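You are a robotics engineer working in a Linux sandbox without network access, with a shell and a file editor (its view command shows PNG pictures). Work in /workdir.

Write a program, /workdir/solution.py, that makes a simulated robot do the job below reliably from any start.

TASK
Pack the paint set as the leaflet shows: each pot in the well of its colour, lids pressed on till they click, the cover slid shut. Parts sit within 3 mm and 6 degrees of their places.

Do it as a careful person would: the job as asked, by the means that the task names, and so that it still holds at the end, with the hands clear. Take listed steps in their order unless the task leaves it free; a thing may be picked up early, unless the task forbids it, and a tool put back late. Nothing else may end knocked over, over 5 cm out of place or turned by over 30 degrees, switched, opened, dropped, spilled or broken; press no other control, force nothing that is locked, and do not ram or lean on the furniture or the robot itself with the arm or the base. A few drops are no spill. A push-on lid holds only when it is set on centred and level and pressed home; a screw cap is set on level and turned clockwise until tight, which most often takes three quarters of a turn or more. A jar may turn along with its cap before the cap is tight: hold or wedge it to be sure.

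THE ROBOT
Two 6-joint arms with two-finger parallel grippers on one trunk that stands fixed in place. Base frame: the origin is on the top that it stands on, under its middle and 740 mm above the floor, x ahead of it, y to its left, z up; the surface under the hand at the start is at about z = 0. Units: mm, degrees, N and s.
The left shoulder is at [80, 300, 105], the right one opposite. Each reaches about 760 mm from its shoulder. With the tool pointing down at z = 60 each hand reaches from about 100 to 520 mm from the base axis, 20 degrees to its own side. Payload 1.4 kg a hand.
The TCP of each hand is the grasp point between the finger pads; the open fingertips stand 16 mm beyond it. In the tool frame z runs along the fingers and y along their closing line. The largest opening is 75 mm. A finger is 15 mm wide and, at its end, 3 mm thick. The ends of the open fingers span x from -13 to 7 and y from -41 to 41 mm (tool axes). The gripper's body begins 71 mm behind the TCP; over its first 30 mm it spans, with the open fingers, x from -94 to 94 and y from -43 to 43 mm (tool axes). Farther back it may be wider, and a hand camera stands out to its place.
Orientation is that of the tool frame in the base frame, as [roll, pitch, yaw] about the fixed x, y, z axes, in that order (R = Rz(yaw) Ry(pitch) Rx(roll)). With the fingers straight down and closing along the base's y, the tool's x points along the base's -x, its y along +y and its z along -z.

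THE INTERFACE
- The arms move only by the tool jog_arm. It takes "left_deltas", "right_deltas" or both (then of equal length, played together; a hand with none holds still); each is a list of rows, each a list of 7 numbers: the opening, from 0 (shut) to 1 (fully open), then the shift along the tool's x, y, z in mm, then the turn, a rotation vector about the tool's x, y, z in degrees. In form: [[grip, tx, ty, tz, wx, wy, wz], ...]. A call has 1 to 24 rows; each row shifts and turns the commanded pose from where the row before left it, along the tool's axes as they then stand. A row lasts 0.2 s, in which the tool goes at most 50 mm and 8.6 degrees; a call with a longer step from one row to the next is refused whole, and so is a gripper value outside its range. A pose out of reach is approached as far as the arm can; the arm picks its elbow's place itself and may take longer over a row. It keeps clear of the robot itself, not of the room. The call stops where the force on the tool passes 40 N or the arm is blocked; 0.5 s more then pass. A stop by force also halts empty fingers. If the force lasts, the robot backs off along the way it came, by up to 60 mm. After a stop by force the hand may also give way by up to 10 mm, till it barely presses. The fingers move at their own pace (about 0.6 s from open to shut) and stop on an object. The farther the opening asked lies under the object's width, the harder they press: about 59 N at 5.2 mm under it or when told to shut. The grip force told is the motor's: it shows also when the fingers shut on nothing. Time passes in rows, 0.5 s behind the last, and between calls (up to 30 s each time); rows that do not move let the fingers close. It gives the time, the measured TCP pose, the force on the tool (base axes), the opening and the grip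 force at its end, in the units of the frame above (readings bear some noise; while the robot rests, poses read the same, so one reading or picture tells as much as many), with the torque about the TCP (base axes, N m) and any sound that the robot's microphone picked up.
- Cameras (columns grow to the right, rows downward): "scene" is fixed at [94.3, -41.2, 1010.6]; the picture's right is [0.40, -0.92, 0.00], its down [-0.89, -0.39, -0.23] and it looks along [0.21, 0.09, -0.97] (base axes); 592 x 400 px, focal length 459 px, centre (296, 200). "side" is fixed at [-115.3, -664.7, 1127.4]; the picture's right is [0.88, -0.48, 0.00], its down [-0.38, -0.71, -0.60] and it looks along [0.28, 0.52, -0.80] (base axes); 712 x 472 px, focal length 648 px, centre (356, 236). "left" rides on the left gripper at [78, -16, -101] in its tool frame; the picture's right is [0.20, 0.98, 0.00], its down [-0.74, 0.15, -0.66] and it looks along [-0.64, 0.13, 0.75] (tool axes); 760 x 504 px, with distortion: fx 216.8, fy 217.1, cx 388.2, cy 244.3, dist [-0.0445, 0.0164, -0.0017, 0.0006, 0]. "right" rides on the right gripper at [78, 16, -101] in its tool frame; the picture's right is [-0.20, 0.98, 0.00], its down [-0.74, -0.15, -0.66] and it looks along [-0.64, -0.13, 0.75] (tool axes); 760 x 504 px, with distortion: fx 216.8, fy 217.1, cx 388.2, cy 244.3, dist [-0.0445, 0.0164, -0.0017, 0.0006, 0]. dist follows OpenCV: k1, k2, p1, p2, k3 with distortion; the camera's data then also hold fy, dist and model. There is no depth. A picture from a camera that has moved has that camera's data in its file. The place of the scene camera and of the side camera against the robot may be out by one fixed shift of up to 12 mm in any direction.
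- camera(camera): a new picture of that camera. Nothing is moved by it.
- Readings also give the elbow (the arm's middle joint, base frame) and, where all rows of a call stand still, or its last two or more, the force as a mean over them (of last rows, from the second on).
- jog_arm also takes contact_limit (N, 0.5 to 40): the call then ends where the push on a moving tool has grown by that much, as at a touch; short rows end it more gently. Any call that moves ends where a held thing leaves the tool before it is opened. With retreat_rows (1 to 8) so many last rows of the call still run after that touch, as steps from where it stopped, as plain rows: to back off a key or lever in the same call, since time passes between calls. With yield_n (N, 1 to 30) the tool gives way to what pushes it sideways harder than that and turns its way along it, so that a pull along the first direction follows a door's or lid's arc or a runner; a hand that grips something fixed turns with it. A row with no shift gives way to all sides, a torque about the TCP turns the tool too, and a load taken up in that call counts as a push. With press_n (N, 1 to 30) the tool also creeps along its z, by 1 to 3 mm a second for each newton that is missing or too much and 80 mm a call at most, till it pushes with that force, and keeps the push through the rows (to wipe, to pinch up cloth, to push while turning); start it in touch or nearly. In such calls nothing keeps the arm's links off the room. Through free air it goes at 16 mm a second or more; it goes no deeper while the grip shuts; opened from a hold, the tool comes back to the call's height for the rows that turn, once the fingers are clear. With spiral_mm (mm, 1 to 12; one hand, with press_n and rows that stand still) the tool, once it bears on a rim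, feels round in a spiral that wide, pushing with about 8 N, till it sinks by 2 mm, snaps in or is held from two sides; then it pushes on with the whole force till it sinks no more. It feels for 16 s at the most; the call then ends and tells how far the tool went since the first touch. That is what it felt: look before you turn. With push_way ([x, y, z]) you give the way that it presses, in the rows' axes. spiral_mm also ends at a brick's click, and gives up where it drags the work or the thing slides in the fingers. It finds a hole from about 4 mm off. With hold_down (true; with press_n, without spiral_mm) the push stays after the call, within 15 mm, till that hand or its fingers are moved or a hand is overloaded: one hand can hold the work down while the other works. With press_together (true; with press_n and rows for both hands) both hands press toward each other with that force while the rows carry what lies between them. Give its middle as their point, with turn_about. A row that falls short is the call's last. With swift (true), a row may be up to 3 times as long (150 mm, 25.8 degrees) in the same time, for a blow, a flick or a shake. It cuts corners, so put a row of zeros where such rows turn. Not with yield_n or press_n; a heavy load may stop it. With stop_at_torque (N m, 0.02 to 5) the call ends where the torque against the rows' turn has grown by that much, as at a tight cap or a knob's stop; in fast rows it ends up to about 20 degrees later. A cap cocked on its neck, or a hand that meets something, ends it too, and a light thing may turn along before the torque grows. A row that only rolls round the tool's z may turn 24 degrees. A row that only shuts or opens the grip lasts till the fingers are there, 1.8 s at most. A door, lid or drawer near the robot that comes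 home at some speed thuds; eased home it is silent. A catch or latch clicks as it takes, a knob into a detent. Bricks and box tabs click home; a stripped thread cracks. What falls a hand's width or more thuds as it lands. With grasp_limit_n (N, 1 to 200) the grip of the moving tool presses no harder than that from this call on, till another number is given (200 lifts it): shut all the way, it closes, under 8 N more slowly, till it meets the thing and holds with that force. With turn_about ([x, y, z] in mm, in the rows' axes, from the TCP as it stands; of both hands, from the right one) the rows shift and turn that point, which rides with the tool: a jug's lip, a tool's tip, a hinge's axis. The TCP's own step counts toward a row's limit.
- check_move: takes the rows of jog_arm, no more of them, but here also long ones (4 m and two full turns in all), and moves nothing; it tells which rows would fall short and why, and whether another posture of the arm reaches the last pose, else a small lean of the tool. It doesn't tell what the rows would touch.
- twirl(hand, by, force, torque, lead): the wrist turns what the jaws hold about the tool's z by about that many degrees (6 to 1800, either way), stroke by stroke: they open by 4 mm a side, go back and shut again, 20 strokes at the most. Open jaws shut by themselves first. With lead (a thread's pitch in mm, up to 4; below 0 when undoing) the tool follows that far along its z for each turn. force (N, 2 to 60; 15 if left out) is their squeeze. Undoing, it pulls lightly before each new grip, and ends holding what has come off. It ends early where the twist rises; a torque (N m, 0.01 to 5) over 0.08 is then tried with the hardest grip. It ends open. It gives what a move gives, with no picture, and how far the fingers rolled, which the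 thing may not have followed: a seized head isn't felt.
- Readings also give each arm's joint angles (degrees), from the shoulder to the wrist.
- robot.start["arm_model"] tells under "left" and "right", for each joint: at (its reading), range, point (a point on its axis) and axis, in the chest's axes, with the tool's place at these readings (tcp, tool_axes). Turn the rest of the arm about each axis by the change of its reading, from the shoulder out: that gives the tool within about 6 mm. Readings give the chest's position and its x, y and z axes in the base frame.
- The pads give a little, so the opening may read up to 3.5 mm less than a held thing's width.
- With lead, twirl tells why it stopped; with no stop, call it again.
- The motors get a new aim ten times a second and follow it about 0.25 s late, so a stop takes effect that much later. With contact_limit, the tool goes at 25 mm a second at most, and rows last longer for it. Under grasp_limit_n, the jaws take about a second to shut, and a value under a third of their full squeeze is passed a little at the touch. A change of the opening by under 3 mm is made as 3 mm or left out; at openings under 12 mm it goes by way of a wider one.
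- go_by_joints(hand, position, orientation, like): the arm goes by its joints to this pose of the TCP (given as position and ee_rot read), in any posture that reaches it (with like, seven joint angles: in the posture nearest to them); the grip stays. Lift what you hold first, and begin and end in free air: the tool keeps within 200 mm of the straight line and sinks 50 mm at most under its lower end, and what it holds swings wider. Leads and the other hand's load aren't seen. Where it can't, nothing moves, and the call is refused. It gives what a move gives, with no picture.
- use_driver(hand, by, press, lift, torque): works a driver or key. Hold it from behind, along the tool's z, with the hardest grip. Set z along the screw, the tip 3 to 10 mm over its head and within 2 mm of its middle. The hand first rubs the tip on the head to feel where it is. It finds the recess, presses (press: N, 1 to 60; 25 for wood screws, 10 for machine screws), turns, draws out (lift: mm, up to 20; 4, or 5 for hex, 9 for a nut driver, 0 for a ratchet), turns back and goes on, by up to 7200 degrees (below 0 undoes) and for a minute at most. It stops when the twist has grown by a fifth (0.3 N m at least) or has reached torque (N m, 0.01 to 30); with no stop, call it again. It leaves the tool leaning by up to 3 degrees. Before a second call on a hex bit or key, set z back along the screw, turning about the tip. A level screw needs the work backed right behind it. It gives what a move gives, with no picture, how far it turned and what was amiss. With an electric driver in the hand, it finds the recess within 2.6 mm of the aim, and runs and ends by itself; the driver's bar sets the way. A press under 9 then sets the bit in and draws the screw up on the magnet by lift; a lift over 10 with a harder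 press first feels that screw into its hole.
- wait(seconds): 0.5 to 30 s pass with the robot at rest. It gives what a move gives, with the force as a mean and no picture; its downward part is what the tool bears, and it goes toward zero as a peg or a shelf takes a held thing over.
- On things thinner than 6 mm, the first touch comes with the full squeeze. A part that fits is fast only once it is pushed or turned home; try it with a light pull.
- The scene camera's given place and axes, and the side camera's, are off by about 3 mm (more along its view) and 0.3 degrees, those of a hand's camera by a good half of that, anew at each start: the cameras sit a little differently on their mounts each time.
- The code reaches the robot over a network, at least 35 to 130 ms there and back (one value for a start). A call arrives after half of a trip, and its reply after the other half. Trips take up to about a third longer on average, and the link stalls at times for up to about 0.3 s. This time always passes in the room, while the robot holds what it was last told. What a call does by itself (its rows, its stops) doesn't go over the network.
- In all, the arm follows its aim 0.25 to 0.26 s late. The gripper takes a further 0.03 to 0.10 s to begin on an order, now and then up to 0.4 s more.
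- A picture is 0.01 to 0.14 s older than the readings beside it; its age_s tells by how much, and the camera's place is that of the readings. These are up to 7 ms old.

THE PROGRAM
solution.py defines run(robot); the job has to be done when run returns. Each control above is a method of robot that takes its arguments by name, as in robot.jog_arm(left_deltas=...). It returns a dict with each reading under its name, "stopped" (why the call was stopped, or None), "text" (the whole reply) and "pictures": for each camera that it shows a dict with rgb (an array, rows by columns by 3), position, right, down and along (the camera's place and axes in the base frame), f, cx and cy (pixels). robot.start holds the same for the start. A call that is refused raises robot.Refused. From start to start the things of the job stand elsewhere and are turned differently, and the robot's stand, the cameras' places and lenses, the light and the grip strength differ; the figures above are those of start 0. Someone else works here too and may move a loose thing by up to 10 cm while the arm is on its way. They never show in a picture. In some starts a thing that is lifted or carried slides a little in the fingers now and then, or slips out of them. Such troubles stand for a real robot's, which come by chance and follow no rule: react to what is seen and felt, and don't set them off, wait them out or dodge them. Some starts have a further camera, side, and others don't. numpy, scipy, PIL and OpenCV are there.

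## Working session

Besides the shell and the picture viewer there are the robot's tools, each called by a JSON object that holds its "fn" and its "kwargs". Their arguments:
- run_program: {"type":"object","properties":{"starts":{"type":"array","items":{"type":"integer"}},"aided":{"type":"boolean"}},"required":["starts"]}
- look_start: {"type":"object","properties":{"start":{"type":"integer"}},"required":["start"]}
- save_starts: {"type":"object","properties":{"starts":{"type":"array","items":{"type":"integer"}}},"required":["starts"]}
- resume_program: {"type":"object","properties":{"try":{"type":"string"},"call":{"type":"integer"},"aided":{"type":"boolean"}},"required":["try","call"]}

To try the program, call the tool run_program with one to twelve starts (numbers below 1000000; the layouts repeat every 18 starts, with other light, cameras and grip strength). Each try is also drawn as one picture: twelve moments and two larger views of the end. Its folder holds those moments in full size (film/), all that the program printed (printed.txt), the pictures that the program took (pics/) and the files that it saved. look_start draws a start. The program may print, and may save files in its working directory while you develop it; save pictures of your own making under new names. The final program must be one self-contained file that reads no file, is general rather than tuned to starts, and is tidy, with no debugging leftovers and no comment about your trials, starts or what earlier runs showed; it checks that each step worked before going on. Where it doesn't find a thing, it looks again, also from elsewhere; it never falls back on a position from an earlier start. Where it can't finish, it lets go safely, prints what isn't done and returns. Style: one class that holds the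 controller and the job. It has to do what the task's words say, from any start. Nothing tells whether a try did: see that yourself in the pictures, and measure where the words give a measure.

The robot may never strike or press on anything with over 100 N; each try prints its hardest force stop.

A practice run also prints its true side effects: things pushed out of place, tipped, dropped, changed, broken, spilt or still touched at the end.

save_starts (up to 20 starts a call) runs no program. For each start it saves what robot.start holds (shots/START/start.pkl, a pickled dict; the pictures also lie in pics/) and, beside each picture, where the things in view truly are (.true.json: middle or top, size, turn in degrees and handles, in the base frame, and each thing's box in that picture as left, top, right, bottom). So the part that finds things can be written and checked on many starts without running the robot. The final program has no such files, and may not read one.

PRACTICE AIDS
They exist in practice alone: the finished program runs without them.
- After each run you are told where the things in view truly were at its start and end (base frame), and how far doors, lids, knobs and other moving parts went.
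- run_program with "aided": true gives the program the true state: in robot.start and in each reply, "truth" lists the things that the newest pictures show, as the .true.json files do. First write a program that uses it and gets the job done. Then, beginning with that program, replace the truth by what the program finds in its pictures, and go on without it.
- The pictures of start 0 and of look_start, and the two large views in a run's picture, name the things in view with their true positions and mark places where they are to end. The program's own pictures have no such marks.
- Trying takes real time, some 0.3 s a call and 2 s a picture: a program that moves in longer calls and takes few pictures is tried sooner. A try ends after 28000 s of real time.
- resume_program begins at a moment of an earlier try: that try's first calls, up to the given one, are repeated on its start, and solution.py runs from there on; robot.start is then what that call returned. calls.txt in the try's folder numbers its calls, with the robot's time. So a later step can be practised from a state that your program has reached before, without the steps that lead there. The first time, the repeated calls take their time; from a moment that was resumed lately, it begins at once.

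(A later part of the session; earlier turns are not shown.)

View /workdir/w/m.png

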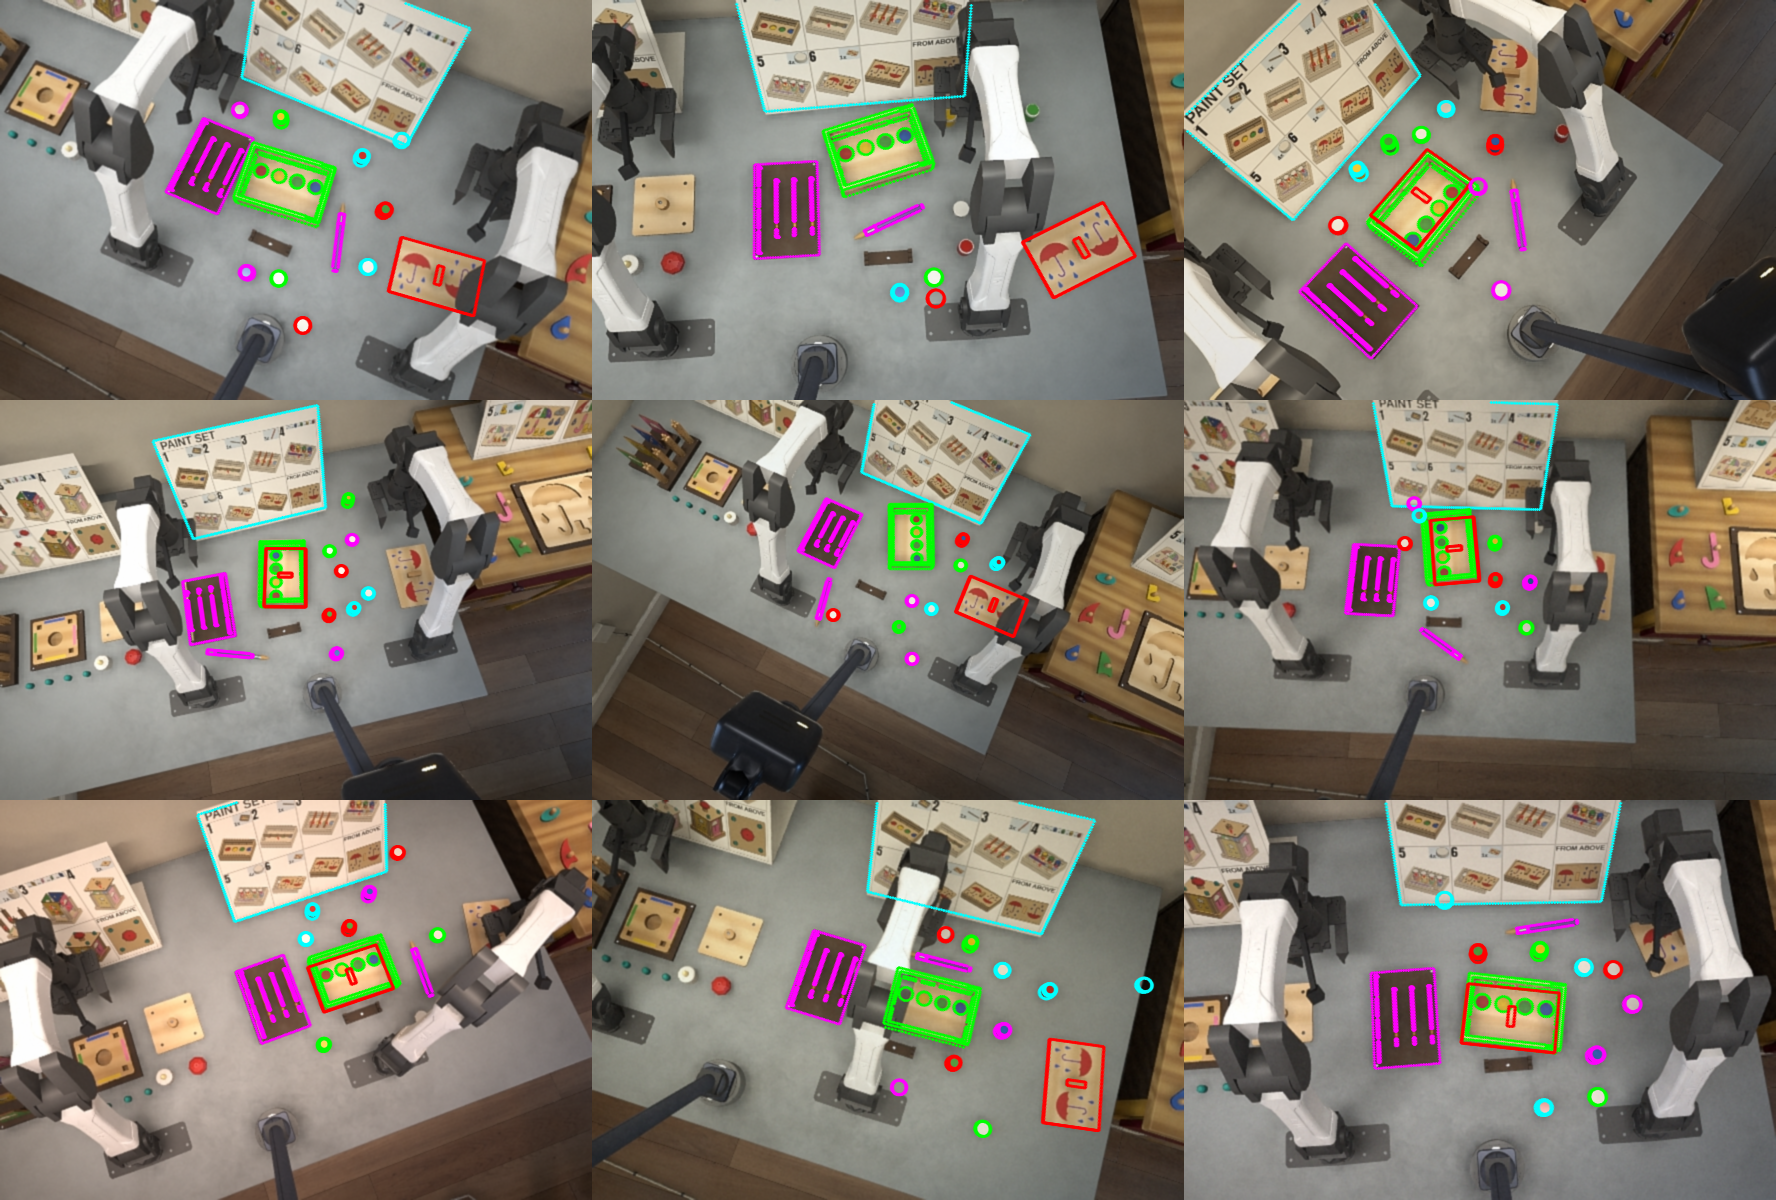

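```bash
cd /workdir; cat src/p0_head.py src/p1_geom.py src/p2_shapes.py
```

```text
"""Packs the paint set: dividers, pots, brush, lids and cover, in the leaflet's order."""
from types import SimpleNamespace as Record

import cv2
import numpy as np
from scipy.ndimage import median_filter
from scipy.optimize import least_squares
from scipy.spatial import ConvexHull
from scipy.spatial.transform import Rotation


# ---------------------------------------------------------------- rigid motions

def turn(axis, degrees):
    """Rotation about axis 0, 1 or 2 as a 4 x 4 pose; an array of angles gives an array of poses."""
    angle = np.radians(degrees)
    i, j = (axis + 1) % 3, (axis + 2) % 3
    pose = np.tile(np.eye(4), np.shape(angle) + (1, 1))
    pose[..., i, i] = pose[..., j, j] = np.cos(angle)
    pose[..., j, i] = np.sin(angle)
    pose[..., i, j] = -np.sin(angle)
    return pose


def at(x=0.0, y=0.0, z=0.0, yaw=0.0):
    """Level pose, or poses, at a place."""
    x, y, z, yaw = np.broadcast_arrays(x, y, z, yaw)
    pose = turn(2, yaw)
    pose[..., :3, 3] = np.stack([x, y, z], -1)
    return pose


def motion(six):
    """Pose, or poses, from a shift in mm and a rotation vector in degrees."""
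    six = np.asarray(six, float)
    pose = at(six[..., 0], six[..., 1], six[..., 2])
    pose[..., :3, :3] = Rotation.from_rotvec(six[..., 3:], degrees=True).as_matrix()
    return pose


def six_of(pose):
    return np.concatenate([pose[..., :3, 3], Rotation.from_matrix(pose[..., :3, :3]).as_rotvec(degrees=True)], -1)


def inv(pose):
    return np.linalg.inv(pose)


def apply(pose, points):
    return np.asarray(points, float) @ np.swapaxes(pose[..., :3, :3], -1, -2) + pose[..., None, :3, 3]


def raised(pose, height):
    return at(z=height) @ pose


def spread_of(*sigmas):
    """Covariance of a pose from its uncertainty along and about three axes."""
    return np.diag(np.square(np.array(sigmas, float)))


def spread_at(pose, spread):
    """The same uncertainty, told for a frame that is fixed at pose in the first one."""
    rates = six_of(inv(pose) @ motion(np.eye(6) * 0.01) @ pose).T / 0.01
    return rates @ spread @ rates.T


def yaw_of(pose):
    return np.degrees(np.arctan2(pose[..., 1, 0], pose[..., 0, 0]))


def tilt_of(pose):
    return np.degrees(np.arccos(np.clip(pose[..., 2, 2], -1, 1)))


def levelled(pose, z=0.0):
    return at(pose[0, 3], pose[1, 3], z, yaw_of(pose))


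def gap(a, b):
    """Horizontal distance between poses."""
    return np.linalg.norm(a[..., :2, 3] - b[..., :2, 3], axis=-1)


def wrap(degrees):
    return (degrees + 180) % 360 - 180


def grid(*axes):
    return np.stack([g.ravel() for g in np.meshgrid(*axes, indexing="ij")], -1).astype(float)


# ---------------------------------------------------------------- arm kinematics

DOWN = np.diag([-1.0, 1.0, -1.0, 1.0])


def hold_at(x, y, z, heading, lean):
    """Tool pose that has its pads on a point; the camera looks along heading and the fingers lean that way."""
    return at(x, y, z, heading) @ DOWN @ turn(1, -np.asarray(lean, float)) @ at(z=-10)


def read_pose(reply, name):
    pose = at(*reply[name + "_position"])
    pose[:3, :3] = Rotation.from_euler("xyz", reply[name + "_ee_rot"], degrees=True).as_matrix()
    return pose


def arm_links(start, name):
    """Link lengths and joint ranges of an arm: a swivel, three hinges, a wrist swing and a roll."""
    model, chest, used = start["arm_model"][name], np.array(start["chest position"]), [0, 1, 3, 4, 5, 6]
    points, axes = np.array(model["point"])[used] + chest, np.array(model["axis"])[used]
    tool = at(*(model["tcp"] + chest))
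    tool[:3, :3] = Rotation.from_matrix(np.transpose(model["tool_axes"])).as_matrix()
    wrist = points[5] + axes[5] * ((points[4] - points[5]) @ axes[5])
    links = Record(base=points[0, :2], shoulder=(np.linalg.norm(points[1, :2] - points[0, :2]), points[1, 2]),
                   upper=np.linalg.norm(points[2] - points[1]), fore=np.linalg.norm(points[3] - points[2]),
                   drop=np.linalg.norm(wrist - points[3]), crank=apply(inv(tool), [wrist])[0])
    angles = joint_angles(links, tool)
    sense = np.sign([axes[0, 2], *axes[1:4, 1], axes[4, 0], axes[5, 2]])
    travel = np.array(model["range"])[used] - np.array(model["at"])[used, None]
    links.limits = np.sort(angles[:, None] + sense[:, None] * travel, axis=1)
    return links


def joint_frames(links, angles):
    """Poses of the shoulder, elbow, forearm's end, wrist and tool."""
    a = np.moveaxis(np.asarray(angles, float), -1, 0)
    shoulder = at(*links.base, 0, a[0]) @ at(links.shoulder[0], 0, links.shoulder[1]) @ turn(1, a[1])
    elbow = shoulder @ at(links.upper) @ turn(1, a[2])
    end = elbow @ at(links.fore) @ turn(1, a[3])
    wrist = end @ at(z=-links.drop) @ turn(0, a[4])
    return shoulder, elbow, end, wrist, wrist @ turn(2, a[5]) @ DOWN @ at(*-links.crank)


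def tool_pose(links, angles):
    return joint_frames(links, angles)[-1]


def joint_angles(links, pose):
    """Elbow-up joint angles in degrees for tool poses; NaN beyond the arm's length."""
    wrist = pose[..., :3, :3] @ links.crank + pose[..., :3, 3]
    dx, dy = wrist[..., 0] - links.base[0], wrist[..., 1] - links.base[1]
    swivel = np.arctan2(dy, dx)
    m = turn(2, -np.degrees(swivel)) @ pose @ DOWN
    pitch = np.arctan2(m[..., 0, 2], m[..., 2, 2])
    swing = np.arcsin(np.clip(-m[..., 1, 2], -1, 1))
    roll = np.arctan2(m[..., 1, 0], m[..., 1, 1])
    out = np.hypot(dx, dy) + links.drop * np.sin(pitch) - links.shoulder[0]
    up = wrist[..., 2] + links.drop * np.cos(pitch) - links.shoulder[1]
    cosine = (out ** 2 + up ** 2 - links.upper ** 2 - links.fore ** 2) / (2 * links.upper * links.fore)
    elbow = np.where(np.abs(cosine) < 1, np.arccos(np.clip(cosine, -1, 1)), np.nan)
    lift = -np.arctan2(up, out) - np.arctan2(links.fore * np.sin(elbow), links.upper + links.fore * np.cos(elbow))
    return np.degrees(np.stack([swivel, lift, elbow, pitch - lift - elbow, swing, roll], -1))


def room(links, angles):
    """Degrees left to the nearest joint limit, with a stretched elbow counted as one; negative when out of reach."""
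    low = np.maximum(links.limits[:, 0], [-180, -180, 12, -180, -180, -180])
    return np.nan_to_num(np.minimum(angles - low, links.limits[:, 1] - angles), nan=-99).min(-1)


def body_gap(links, angles):
    """Roughly how far the hand stays from where the robot stops short of its own upper arm, base plate and pole."""
    shoulder, *_, tool = joint_frames(links, angles)
    balls = np.array([(80, 20, -139, 20), (46, 13, -94, 17), (-9, 28, -13, 16), (-9, -28, -13, 16),
                      (-22, 43, -80, 28), (-22, -43, -80, 28), (-75, 0, -127, 62), (-46, 0, -247, 46)])
    centres = apply(tool, balls[:, :3] * (1, -np.sign(links.base[1]), 1))
    beside = apply(inv(shoulder), centres)
    x, y, z = np.moveaxis(centres, -1, 0)
    gaps = [np.linalg.norm(beside - np.clip(beside, 0, (links.upper, 0, 0)), axis=-1) - 50,
            np.max([np.abs(x - links.base[0]) - 40, np.abs(y - links.base[1]) - 100, z - 38], 0),
            np.hypot(x - 37 + 0.35 * z, y) - 29, np.maximum(np.hypot(x, y) - 51, z - 31)]
    return (np.min(gaps, 0) - balls[:, 3]).min(-1)


def bearing(links, pose):
    """Direction in degrees from an arm's base to a pose."""
    return np.degrees(np.arctan2(pose[..., 1, 3] - links.base[1], pose[..., 0, 3] - links.base[0]))


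def arc(links, start, goal, share, height, dip):
    """Tool poses on a way round the arm's base that rises by height and draws in by dip; a level load stays level."""
    ends = np.array([start, goal])
    swivel = bearing(links, ends)
    heading = np.degrees(np.arctan2(-ends[:, 0, 1], ends[:, 1, 1]))
    rest = inv(at(*ends[:, :3, 3].T, heading)) @ ends
    values = np.column_stack([swivel, np.linalg.norm(ends[:, :2, 3] - links.base, axis=1), ends[:, 2, 3],
                              wrap(heading - swivel)])
    swivel, radius, z, heading = (values[0] + np.outer(share, values[1] - values[0])).T
    bulge = np.minimum(1, 1.6 * np.sin(np.pi * share))
    radius = radius - bulge * np.clip(radius - 190, 0, dip)
    poses = at(*links.base, 0, swivel) @ at(radius, 0, z + bulge * height, heading)
    return poses @ rest[0] @ motion(np.outer(share, six_of(inv(rest[0]) @ rest[1])))


def sag(angles):
    """Degrees by which the links bend under their weight, unseen by the motors."""
    lift, fore, pitch = np.moveaxis(np.radians(np.cumsum(angles[..., 1:4], -1)), -1, 0)
    zero = np.zeros_like(lift)
    return np.stack([zero, np.cos(lift) + 0.25 * np.cos(fore) - 0.3 * np.sin(pitch),
                     0.25 * np.cos(fore) - 0.3 * np.sin(pitch), -0.7 * np.sin(pitch), zero, zero], -1)


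# ---------------------------------------------------------------- shapes

TABLE, WHITE, DARK, WOOD, BROWN, ORANGE, RED, YELLOW, GREEN, BLUE, PURPLE, OTHER, UNSEEN, AROUND = range(14)
PAINTS = {"red": RED, "yellow": YELLOW, "green": GREEN, "blue": BLUE}
FLOOR, WELL_FLOOR, LEDGE, SHELF, RIM = 10.0, 4.0, 29.0, 44.0, 53.0
WELL_X, WELL_Y = (-64.5, -21.5, 21.5, 64.5), 20.0
SLOT_X, SLOT_Y = (-43.0, 0.0, 43.0), -16.0
BRUSH_Y = -37.0


def solid(corners, colour=DARK):
    """Convex body; a face is a row of outward normal and offset."""
    corners = np.asarray(corners, float)
    return Record(corners=corners, faces=np.unique(ConvexHull(corners).equations.round(6), axis=0), colour=colour)


def box(xs, ys, zs, colour=WOOD):
    return solid(grid(xs, ys, zs), colour)


def circle(radius, z, count=14):
    return apply(turn(2, np.arange(count) * 360 / count), [[radius, 0, z]])[:, 0]


def drum(radius, low, high, colour, top_radius=None):
    return solid(np.vstack([circle(radius, low), circle(top_radius or radius, high)]), colour)


def moved(pose, solids):
    back = inv(pose)
    return [Record(corners=apply(pose, s.corners), faces=s.faces @ back, colour=s.colour) for s in solids]


def line(*corners, step=4.0):
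    """Edge samples along a polyline: rows of a point, the stretch it stands for, and a radius (0 for a sharp edge)."""
    rows = []
    for a, b in zip(np.array(corners[:-1], float), np.array(corners[1:], float)):
        length = np.linalg.norm(b - a)
        count = max(2, round(length / step))
        rows += [[*(a + (b - a) * (k + 0.5) / count), *(b - a) / count, 0.0] for k in range(count)]
    return np.array(rows)


def ring(radius, z, count=36):
    points = circle(radius, z, count)
    return np.column_stack([points, np.cross([0, 0, 2 * np.pi / count], points), np.zeros(count)])


def flanks(radius, low, high, step=2.5):
    """Samples of the two outlines of a cylinder about z, which depend on where it is seen from."""
    rows = line((0, 0, low), (0, 0, high), step=step)
    return np.vstack([rows + np.eye(7)[6] * side * radius for side in (-1, 1)])


def moved_edges(pose, edges):
    return np.column_stack([apply(pose, edges[:, :3]), edges[:, 3:6] @ pose[:3, :3].T, edges[:, 6]])


def shape_of(solids, edges, colour, period):
    """A model: period is the turn in degrees after which it looks the same, 0 for a round thing."""
    corners = np.vstack([s.corners for s in solids])
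    return Record(solids=solids, edges=np.vstack(edges), colour=colour, period=period,
                  low=corners.min(0), high=corners.max(0))


def case_shape():
    """The case: x points to its open end and y to the side of the wells."""
    solids = [box((-88, 88), (-58, 58), (0, FLOOR)), box((-95, -88), (-65, 65), (0, RIM)),
              box((88, 95), (-62, 62), (0, SHELF))]
    edges = [line((66, -65, RIM), (-95, -65, RIM), (-95, 65, RIM), (66, 65, RIM), (66, 57.8, RIM), (-87.8, 57.8, RIM),
                  (-87.8, -57.8, RIM), (66, -57.8, RIM), (66, -65, RIM)),
             line((66, -57.8, SHELF), (87.85, -57.8, SHELF), (87.85, 57.8, SHELF), (66, 57.8, SHELF)),
             line((95, -60, SHELF), (95, 60, SHELF)),
             line((-95, -65, 0), (95, -65, 0), (95, 65, 0), (-95, 65, 0), (-95, -65, 0), step=8)]
    for s in (-1, 1):
        solids += [box((-95, 66), (s * 58, s * 65), (0, RIM)), box((66, 95), (s * 58, s * 62), (0, SHELF)),
                   box((66, 95), (s * 62, s * 65), (0, 49)), box((-88, 88), (s * 55, s * 58), (0, LEDGE)),
                   box((s * 85, s * 88), (-58, 58), (0, LEDGE))]
        edges += [line((68, s * y, 49.1), (95, s * y, 49.1)) for y in (62.1, 65)]
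        edges += [line((s * 95, y, 2), (s * 95, y, SHELF), step=7) for y in (-65, 65)]
        for z in (FLOOR, LEDGE):
            edges += [line((x - 17, s * 54.9, z), (x + 17, s * 54.9, z), step=6) for x in WELL_X]
            edges += [line((s * 84.9, a, z), (s * 84.9, b, z), step=6) for a, b in ((-50, -20), (-12, 50))]
        for side in (-2.3, 2.3):
            edges += [line((x + side, s * 54.9, 12), (x + side, s * 54.9, 27)) for x in SLOT_X]
            edges += [line((s * 84.9, SLOT_Y + side, 12), (s * 84.9, SLOT_Y + side, 27))]
    for x, colour in zip(WELL_X, PAINTS.values()):
        solids += moved(at(x, WELL_Y), [drum(15, FLOOR - 1, FLOOR + 0.1, colour)])
        edges += [moved_edges(at(x, WELL_Y), ring(15.7, FLOOR, 24))]
    return shape_of(solids, edges, WOOD, 360)


def divider_shape(half, notches, colour):
    """A strip along x; a notch in its top is given by its middle and its half width."""
    stops = [-half] + [x + s * wide for x, wide in notches for s in (-1, 1)] + [half]
    solids = [box(span, (-2, 2), (0, 11 if k % 2 else 22), colour) for k, span in enumerate(zip(stops, stops[1:]))]
    edges = [line((s * half, y, 2), (s * half, y, 22), step=2) for s in (-1, 1) for y in (-2.1, 2.1)]
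    for a, b in zip(stops[::2], stops[1::2]):
        edges += [line((a, y, 22), (b, y, 22), step=3) for y in (-2.15, 2.15)]
        edges += [line((x, -1.5, 22), (x, 1.5, 22), step=0.7) for x in (a, b)]
    return shape_of(solids, edges, colour, 180 if len(notches) > 1 else 360)


def rack_shape():
    """The plate that holds the dividers; its origin lies under the long one."""
    outline = line((-97, -116, 10), (97, -116, 10), (97, 12, 10), (-97, 12, 10), (-97, -116, 10), step=5)
    return shape_of([box((-97, 97), (-116, 12), (0, 10), BROWN)], [outline], BROWN, 360)


def pot_shape(colour):
    solids = [drum(15, 0, 25, colour), drum(14.2, 25, 31.1, WHITE), drum(12.5, 31, 32, colour)]
    edges = [ring(15, 0), ring(14.25, 24.8), ring(14.45, 31.1), ring(12.55, 32), flanks(15, 2, 23)]
    return shape_of(solids, edges, colour, 0)


def lid_shape():
    return shape_of([drum(16, 0, 10, WHITE)], [ring(16.05, 0), ring(16.05, 10, 48), flanks(16, 1, 9)], WHITE, 0)


def brush_shape():
    """The brush lies along x with its bristles ahead."""
    lying = at(z=6) @ turn(1, 90)
    solids = [drum(5.8, -75, 28.5, PURPLE), drum(5.6, 28.5, 50.5, OTHER), drum(5.8, 50.5, 76, WOOD, 2.5)]
    edges = [flanks(5.9, -69, 49, 3), ring(5.9, 28.5, 20), ring(5.8, 50.5, 20), ring(3.8, -75.5, 16), ring(1.8, 75.5, 8)]
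    return shape_of(moved(lying, solids), [moved_edges(lying, e) for e in edges], PURPLE, 360)


def cover_shape():
    solids = [box((-93, 93), (-61, 61), (0, 3.8)), box((-6.2, 6.2), (-20, 20), (3.8, 19))]
    canopy = [(-50 + 31 * np.cos(a), 11 + 24 * np.sin(a), z) for a in np.linspace(0, np.pi, 7) for z in (3, 3.9)]
    solids += [solid(apply(at(yaw=yaw), canopy), RED) for yaw in (0, 180)]
    edges = [line(*[(x * a, y * b, z) for a, b in ((1, 1), (-1, 1), (-1, -1), (1, -1), (1, 1))], step=3)
             for x, y, z in ((93, 61, 3.8), (93, 61, 0), (6.4, 20.1, 19))]
    return shape_of(solids, edges, WOOD, 180)


def leaflet_shape():
    """The leaflet leans back from its foot, which runs along y."""
    corners = [(0, -212, 0), (0, 212, 0), (140, 212, 264), (140, -212, 264)]
    board = solid(corners + [(x + 3, y, z) for x, y, z in corners], WHITE)
    prop = solid(corners + [(200, -212, 0), (200, 212, 0)], OTHER)
    return shape_of([board, *moved(at(2), [prop])], [line(*corners, corners[0], step=6)], WHITE, 360)


def bench_solids():
    """What stands round the rack, in its frame: the brush rest, the side table, and the other kit with its leaflet."""
    return [box((-124, -96), (-301, -203), (0, 4), OTHER), box((-124, -96), (-301, -290), (0, 21), OTHER),
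            box((-124, -96), (-214, -203), (0, 21), OTHER), box((-500, 500), (-1400, -772), (0, 150), OTHER),
            box((-125, 110), (125, 460), (0, 36), OTHER), box((-125, 110), (450, 900), (0, 125), OTHER),
            *moved(at(190, 310), leaflet_shape().solids)]


def stand_solids(bases):
    """The camera pole and the feet of the arms."""
    solids = [drum(48, 0, 70, OTHER), solid(np.vstack([circle(27, 60), circle(27, 600) - (180, 0, 0)]), OTHER)]
    for base in bases:
        solids += moved(at(*base), [box((-37, 37), (-101, 101), (0, 4), OTHER), drum(42, 0, 140, OTHER)])
    return solids


def arm_solids(frames):
    """Ample hulls of an arm's upper arm, forearm and hand."""
    shoulder, elbow, end, _, tool = frames
    knob = grid((-48, 48), (-48, 48), (-48, 48))
    hand = np.vstack([grid((-95, 105), (-60, 60), (-60, -140)), grid((-15, 10), (-45, 45), [16])])
    return [solid(np.vstack([apply(a, knob), apply(b, points)]), OTHER)
            for a, b, points in ((shoulder, elbow, knob), (elbow, end, knob), (end, tool, hand))]


def finger_shape(width):
    """The two fingers in the tool frame at an opening."""
    solids, edges = [], []
    for s in (-1, 1):
        y = s * width / 2
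        solids += [solid([(x, y + s * thick, z) for z, xs, most in ((16, (-7, 7), 2.5), (-57, (-56, 7), 22))
                          for x in xs for thick in (0, most)])]
        edges += [line((8, y + s * 1.2, 12), (6.4, y + s * 9.8, -22), step=2),
                  line((-9.5, y, 12), (-31.5, y, -22), step=2)]
    return shape_of(solids, edges, DARK, 360)


def hand_balls(width):
    """Balls that fill the fingers, palm, camera and wrist, as rows of a centre in the tool frame and a radius."""
    balls = [(x, s * (width / 2 + thick / 2), z, thick / 2)
             for z, back, thick in ((15, -6, 2.5), (8, -11, 3.5), (0, -17, 5), (-10, -23, 7), (-22, -30, 10), (-38, -38, 17))
             for x in np.linspace(back, 7 - thick / 2, 3) for s in (-1, 1)]
    balls += [(x, y, -80, 22) for x in (-70, -40, -10) for y in (-38, 0, 38)]
    balls += [(45, 0, -115, 22), (82, -16, -115, 24), (82, 16, -115, 24)]
    return np.array(balls + [(-44, 0, z, 42) for z in (-125, -165, -205, -245)])


def joined(shape, parts):
    """A shape together with other shapes at poses in its frame."""
    solids = shape.solids + [s for other, pose in parts for s in moved(pose, other.solids)]
    edges = [shape.edges] + [moved_edges(pose, other.edges) for other, pose in parts]
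    return shape_of(solids, edges, shape.colour, shape.period)


def entry_depths(eye, rays, solids, shrink=0.0):
    """For each solid and ray, how many ray lengths from the eye the ray enters it; infinity where it misses."""
    depths = np.full((len(solids) + 1, len(rays)), np.inf)
    for row, body in zip(depths, solids):
        rate = rays @ body.faces[:, :3].T + 1e-12
        crossing = -(body.faces @ [*eye, 1] + shrink) / rate
        enter, leave = np.where(rate < 0, crossing, 0).max(1), np.where(rate > 0, crossing, np.inf).min(1)
        row[enter < leave] = enter[enter < leave]
    return depths


def hidden(eye, points, solids):
    return entry_depths(eye, points - eye, solids, 0.3).min(0) < 1


def clearance(points, solids, within=40.0):
    """Distance of points from the nearest solid, negative inside; capped at within."""
    flat = points.reshape(-1, 3)
    least = np.full(len(flat), within)
    for body in solids:
        near = np.flatnonzero(((flat > body.corners.min(0) - within) & (flat < body.corners.max(0) + within)).all(1))
        least[near] = np.minimum(least[near], (flat[near] @ body.faces[:, :3].T + body.faces[:, 3]).max(1))
    return least.reshape(points.shape[:-1])
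```

```bash
cd /workdir; cat src/p3_vision.py
```

```text
# ---------------------------------------------------------------- pictures

def camera_pose(picture):
    pose = at(*picture["position"])
    pose[:3, :3] = Rotation.from_matrix(np.column_stack([picture[k] for k in ("right", "down", "along")])).as_matrix()
    return pose


def view_of(picture, pose, hand=()):
    """A picture with its camera's pose and a colour label for each pixel; the solids in hand are masked out."""
    rgb = np.asarray(picture["rgb"], np.float32)
    shift = 0.0 if "dist" in picture else -0.5
    view = Record(pose=pose, eye=pose[:3, 3], rgb=cv2.GaussianBlur(rgb, (0, 0), 0.7), size=np.array(rgb.shape[1::-1]),
                  focal=np.array([picture["f"], picture.get("fy", picture["f"])]),
                  centre=np.array([picture["cx"], picture["cy"]]) + shift,
                  dist=np.array(picture.get("dist", np.zeros(5)), float))
    mask = np.zeros(rgb.shape[:2], np.uint8)
    for body in hand:
        cv2.fillConvexPoly(mask, cv2.convexHull(project(view, body.corners)[0].round().astype(np.int32)), 1)
    labels, view.light = colour_labels(view)
    view.labels = np.where(cv2.dilate(mask, np.ones((5, 5))), UNSEEN, labels).astype(np.uint8)
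    return view


def project(view, points):
    """Pixels of points in the base frame, and whether they lie in the picture."""
    local = (points - view.eye) @ view.pose[:3, :3]
    depth = np.maximum(local[..., 2], 1.0)
    x, y = np.clip(local[..., 0] / depth, -3, 3), np.clip(local[..., 1] / depth, -3, 3)
    k1, k2, p1, p2, k3 = view.dist
    r2 = x * x + y * y
    gain = 1 + r2 * (k1 + r2 * (k2 + r2 * k3))
    bent = x * gain + 2 * p1 * x * y + p2 * (r2 + 2 * x * x), y * gain + 2 * p2 * x * y + p1 * (r2 + 2 * y * y)
    pixels = np.stack(bent, -1) * view.focal + view.centre
    return pixels, (local[..., 2] > 10) & (r2 < 4.5) & ((pixels > 2) & (pixels < view.size - 3)).all(-1)


def colours_at(view, points):
    """Colour labels and brightness at points in the base frame."""
    pixels, inside = project(view, points)
    columns, rows = np.moveaxis(np.where(inside[..., None], pixels + 0.5, 0).astype(int), -1, 0)
    return np.where(inside, view.labels[rows, columns], UNSEEN), view.light[rows, columns]


def colour_labels(view):
    """Colour classes and brightness after a white balance on the grey table; white counts as table here."""
    pixels, inside = project(view, grid(range(0, 480, 6), range(-600, 500, 6), [0]))
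    samples = view.rgb[pixels[inside, 1].astype(int), pixels[inside, 0].astype(int)]
    samples = samples[(np.ptp(samples, axis=1) < 0.2 * samples.max(1)) & (samples.max(1) > 70)]
    grey = np.median(samples, 0) if len(samples) > 30 else np.full(3, 135.0)
    hue, sat, value = cv2.split(cv2.cvtColor(view.rgb / grey.astype(np.float32), cv2.COLOR_RGB2HSV))
    neutral = (sat < 0.2) | (sat * value < 0.07)
    rules = [(neutral & (value > 0.42), TABLE), (neutral, DARK),
             ((hue < 11) | (hue > 335), RED), ((hue < 26.5) & (sat > 0.52), ORANGE),
             ((hue < 26.5) & (value < 0.75), BROWN), ((hue < 39) | ((hue < 65) & (sat < 0.4)), WOOD),
             (hue < 65, YELLOW), (hue < 150, GREEN), (hue < 195, OTHER), (hue < 245, BLUE), (hue < 310, PURPLE)]
    return np.select(*zip(*rules), OTHER), value


def swatches(shape, eye):
    """What colours a shape shows to an eye in its own frame: points, labels, and a table that scores what is seen."""
    random = np.random.default_rng(0)
    aims = [random.uniform(shape.low - (7, 7, 0), shape.high + (7, 7, 0), (260, 3))]
    aims += [random.dirichlet(np.full(len(s.corners), 0.3), 14) @ s.corners
             for s in shape.solids if s.colour != shape.colour]
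    aims += [random.uniform(shape.low, shape.high, (40, 3)) * keep + bound * (1 - keep) + out * (1 - keep)
             for keep in 1 - np.eye(3)[:2] for bound, out in ((shape.low, -4), (shape.high, 4))]
    rays = np.vstack(aims) - eye
    depths = entry_depths(eye, rays, shape.solids)
    hit = np.isfinite(depths.min(0))
    colours = np.array([s.colour for s in shape.solids] + [AROUND])
    labels = np.where(hit, colours[depths.argmin(0)], AROUND)
    points = eye + rays * np.where(hit, depths.min(0), 1.0)[:, None]
    scores = np.eye(AROUND + 1)
    scores[AROUND] = 0.6
    scores[AROUND, [TABLE, shape.colour]] = 1.0, 0.0
    scores[:, [DARK, UNSEEN]] = 0.45
    return points[labels != OTHER], labels[labels != OTHER], scores


def colour_match(view, poses, points, labels, scores):
    """How well poses agree with the picture's colours, from 0 to 1; white is what outshines the table around."""
    seen, light = colours_at(view, apply(poses, points))
    ground = (seen == TABLE) & (labels == AROUND)
    level = ((light * ground).sum(-1, keepdims=True) + 1) / (ground.sum(-1, keepdims=True) + 1)
    seen = np.where((seen == TABLE) & (light > 1.17 * level), WHITE, seen)
    weights = np.bincount(labels)[labels] ** -0.6
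    return scores[labels, seen] @ weights / weights.sum()


def best_offset(score, spread, rounds, count):
    """Cross-entropy search for the offset with the highest score, starting from a normal spread about zero."""
    random, mean, cov = np.random.default_rng(0), np.zeros(len(spread)), spread
    for _ in range(rounds):
        trials = random.multivariate_normal(mean, cov, count, method="eigh")
        elite = trials[np.argsort(score(trials))[-count // 10:]]
        mean, cov = elite.mean(0), 0.8 * np.cov(elite.T) + 0.2 * cov
    return mean


def fit_colours(view, shape, pose, spread, blockers=()):
    """The pose near a given one that best matches the picture's colours, and its score."""
    for scale in (1.0, 0.15):
        points, labels, scores = swatches(shape, apply(inv(pose), [view.eye])[0])
        free = ~hidden(view.eye, apply(pose, points), blockers)
        if free.sum() < 20:
            return pose, 0.0
        match = lambda poses: colour_match(view, poses, points[free], labels[free], scores)
        pose = pose @ motion(best_offset(lambda six: match(pose @ motion(six)), spread * scale, 6, 160))
    return pose, match(pose)


def find(view, shape, blockers, allowed):
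    """The best few upright places on the table for a shape, as (score, pose); allowed filters points in the base frame."""
    size = shape.high - shape.low
    cell = np.clip(size[:2].mean() / 8, 5, 18)
    xs, ys = np.arange(-60, 640, cell), np.arange(-900, 620, cell)
    seeds = grid(xs, ys, [size[2] * 0.8])
    seen, light = colours_at(view, seeds)
    if shape.colour == WHITE:
        level = median_filter(light.reshape(len(xs), len(ys)), 11).ravel()
        seen = np.where((seen == TABLE) & (light > 1.15 * level), WHITE, seen)
    free = lambda points: allowed(points) & (clearance(points, blockers) > 1) & ~hidden(view.eye, points, blockers)
    seeds = seeds[seen == shape.colour]
    seeds = seeds[free(seeds)]
    if not len(seeds):
        return []
    seeds = seeds[::len(seeds) // 1200 + 1]
    poses = at(seeds[:, :1], seeds[:, 1:2], 0, np.arange(0, shape.period or 1, 12)).reshape(-1, 4, 4)
    points, labels, scores = swatches(shape, np.array([0, 0, 3000.0]))
    score = np.concatenate([colour_match(view, part, points[::2], labels[::2], scores)
                            for part in np.array_split(poses, len(poses) // 1500 + 1)])
    found = []
    while len(found) < 4 and score.max() > 0.4:
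        best = poses[score.argmax()]
        pose, value = fit_colours(view, shape, best, spread_of(cell, cell, 0, 0, 0, 7 * bool(shape.period)), blockers)
        found += [(value, pose)] * bool(free(raised(pose, size[2] * 0.8)[None, :3, 3])[0])
        score[(gap(poses, best) < 0.7 * size[:2].max()) & (np.abs(wrap(yaw_of(poses) - yaw_of(best))) < 40)] = 0
    return sorted(found, key=lambda entry: -entry[0])


def visible_edges(view, shape, pose, blockers):
    """Edge samples that the camera can see: points and stretches in the shape's frame."""
    eye = apply(inv(pose), [view.eye])[0]
    points, stretch, radius = shape.edges[:, :3], shape.edges[:, 3:6], shape.edges[:, 6:]
    along = stretch / np.linalg.norm(stretch, axis=1, keepdims=True)
    across = np.cross(along, eye - points)
    distance = np.linalg.norm(across, axis=1, keepdims=True) + 1e-9
    across, share = across / distance, np.clip(radius / distance, -1, 1)
    points = points + radius * (across * np.sqrt(1 - share ** 2) + np.cross(across, along) * share)
    placed = apply(pose, points)
    seen = ~hidden(eye, points, shape.solids) & ~hidden(view.eye, placed, blockers) & (colours_at(view, placed)[0] != UNSEEN)
    seen &= distance[:, 0] > 0.25 * np.linalg.norm(eye - points, axis=1)
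    return points[seen], stretch[seen]


def edge_profiles(view, pose, points, stretch, offsets):
    """For each edge sample: the colour contrast across it at pixel offsets, its rate with the pose, and its weight."""
    pixels = project(view, apply(pose, points))[0]
    tangent = (project(view, apply(pose, points + 0.1 * stretch))[0] - pixels) * 10
    length = np.linalg.norm(tangent, axis=1) + 1e-9
    tangent /= length[:, None]
    normal = tangent[:, ::-1] * (-1, 1)
    rates = ((project(view, apply(pose @ motion(np.eye(6) * 0.01), points))[0] - pixels) * normal).sum(-1).T / 0.01
    steps = np.concatenate([[offsets[0] - 0.5], offsets, [offsets[-1] + 0.5]])
    maps = [(pixels[:, None] + steps[:, None] * normal[:, None] + side * tangent[:, None]).astype(np.float32)
            for side in (-1.2, 0, 1.2)]
    colour = np.mean([cv2.remap(view.rgb, m, None, cv2.INTER_CUBIC, borderMode=cv2.BORDER_REPLICATE) for m in maps], 0)
    weights = np.minimum(length / 2.5, 1)
    return np.linalg.norm(colour[:, 2:] - colour[:, :-2], axis=2), rates, weights * min(1, 80 / weights.sum())


def snap_to_edges(view, shape, pose, prior, trust, blockers):
    """Draws a pose onto the nearest edges in the picture, held back by the prior pose."""
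    offsets = np.arange(-6, 7) / 2
    fit = Record(pose=prior, spread=inv(trust), count=0, share=0.0, score=-np.inf)
    for _ in range(3):
        points, stretch = visible_edges(view, shape, pose, blockers)
        if len(points) < 12:
            return fit
        contrast, rates, worth = edge_profiles(view, pose, points, stretch, offsets)
        left, middle, right = contrast[:, :-2], contrast[:, 1:-1], contrast[:, 2:]
        peaks = (middle >= left) & (middle > right) & (middle > 4)
        index = np.arange(len(points)), (peaks * np.minimum(middle, 25) * np.exp(-offsets[1:-1] ** 2 / 4)).argmax(1)
        a, b, c = left[index], middle[index], right[index]
        miss = offsets[1:-1][index[1]] + np.clip(0.25 * (a - c) / np.minimum(a - 2 * b + c, -1e-6), -0.5, 0.5)
        six, away = np.zeros(6), six_of(inv(prior) @ pose)
        for _ in range(5):
            weights = worth * peaks[index] * b / (b + 6) / (0.3 ** 2 + 0.5 * (miss - rates @ six) ** 2)
            normal = trust + rates.T @ (weights[:, None] * rates)
            six = np.linalg.solve(normal, rates.T @ (weights * miss) - trust @ away)
        pose, miss = pose @ motion(six), miss - rates @ six
    score = 3 * worth @ (peaks[index] * b / (b + 12) * np.exp(-miss ** 2)) - 0.5 * (six + away) @ trust @ (six + away)
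    share = np.average(peaks[index] & (np.abs(miss) < 0.8), weights=worth)
    return Record(pose=pose, spread=inv(normal), count=len(points), share=share, score=score)


def fit_edges(view, shape, prior, spread, blockers=(), start=None):
    """Pose of a shape from its edges, given a prior pose and its covariance in mm and degrees along the shape's axes.

    The result holds the pose, its covariance, the number of edge samples in sight and the share of them found.
    """
    trust = inv(spread + 1e-6 * np.eye(6))
    pose, roam = (prior, spread) if start is None else (start, inv(trust + np.diag([0.1, 0.1, 0.1, 0.3, 0.3, 0.3])))
    starts = [pose]
    points, stretch = visible_edges(view, shape, pose, blockers)
    if len(points) >= 12:
        contrast, rates, worth = edge_profiles(view, pose, points, stretch, np.arange(-32, 33) / 2)
        strength = cv2.GaussianBlur(contrast / (contrast + 12), (0, 0), 1.0, sigmaY=0.01)
        rows, away = np.arange(len(points)), six_of(inv(prior) @ pose)

        def score(six):
            columns = np.clip(six @ rates.T * 2 + 32.5, 0, 64).astype(int)
            return 3 * strength[rows, columns] @ worth - 0.5 * ((six + away) @ trust * (six + away)).sum(1)

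        starts += [pose @ motion(best_offset(score, roam * scale, 10, 600)) for scale in (1.0, 0.3)]
    return max((snap_to_edges(view, shape, pose, prior, trust, blockers) for pose in starts), key=lambda fit: fit.score)
```

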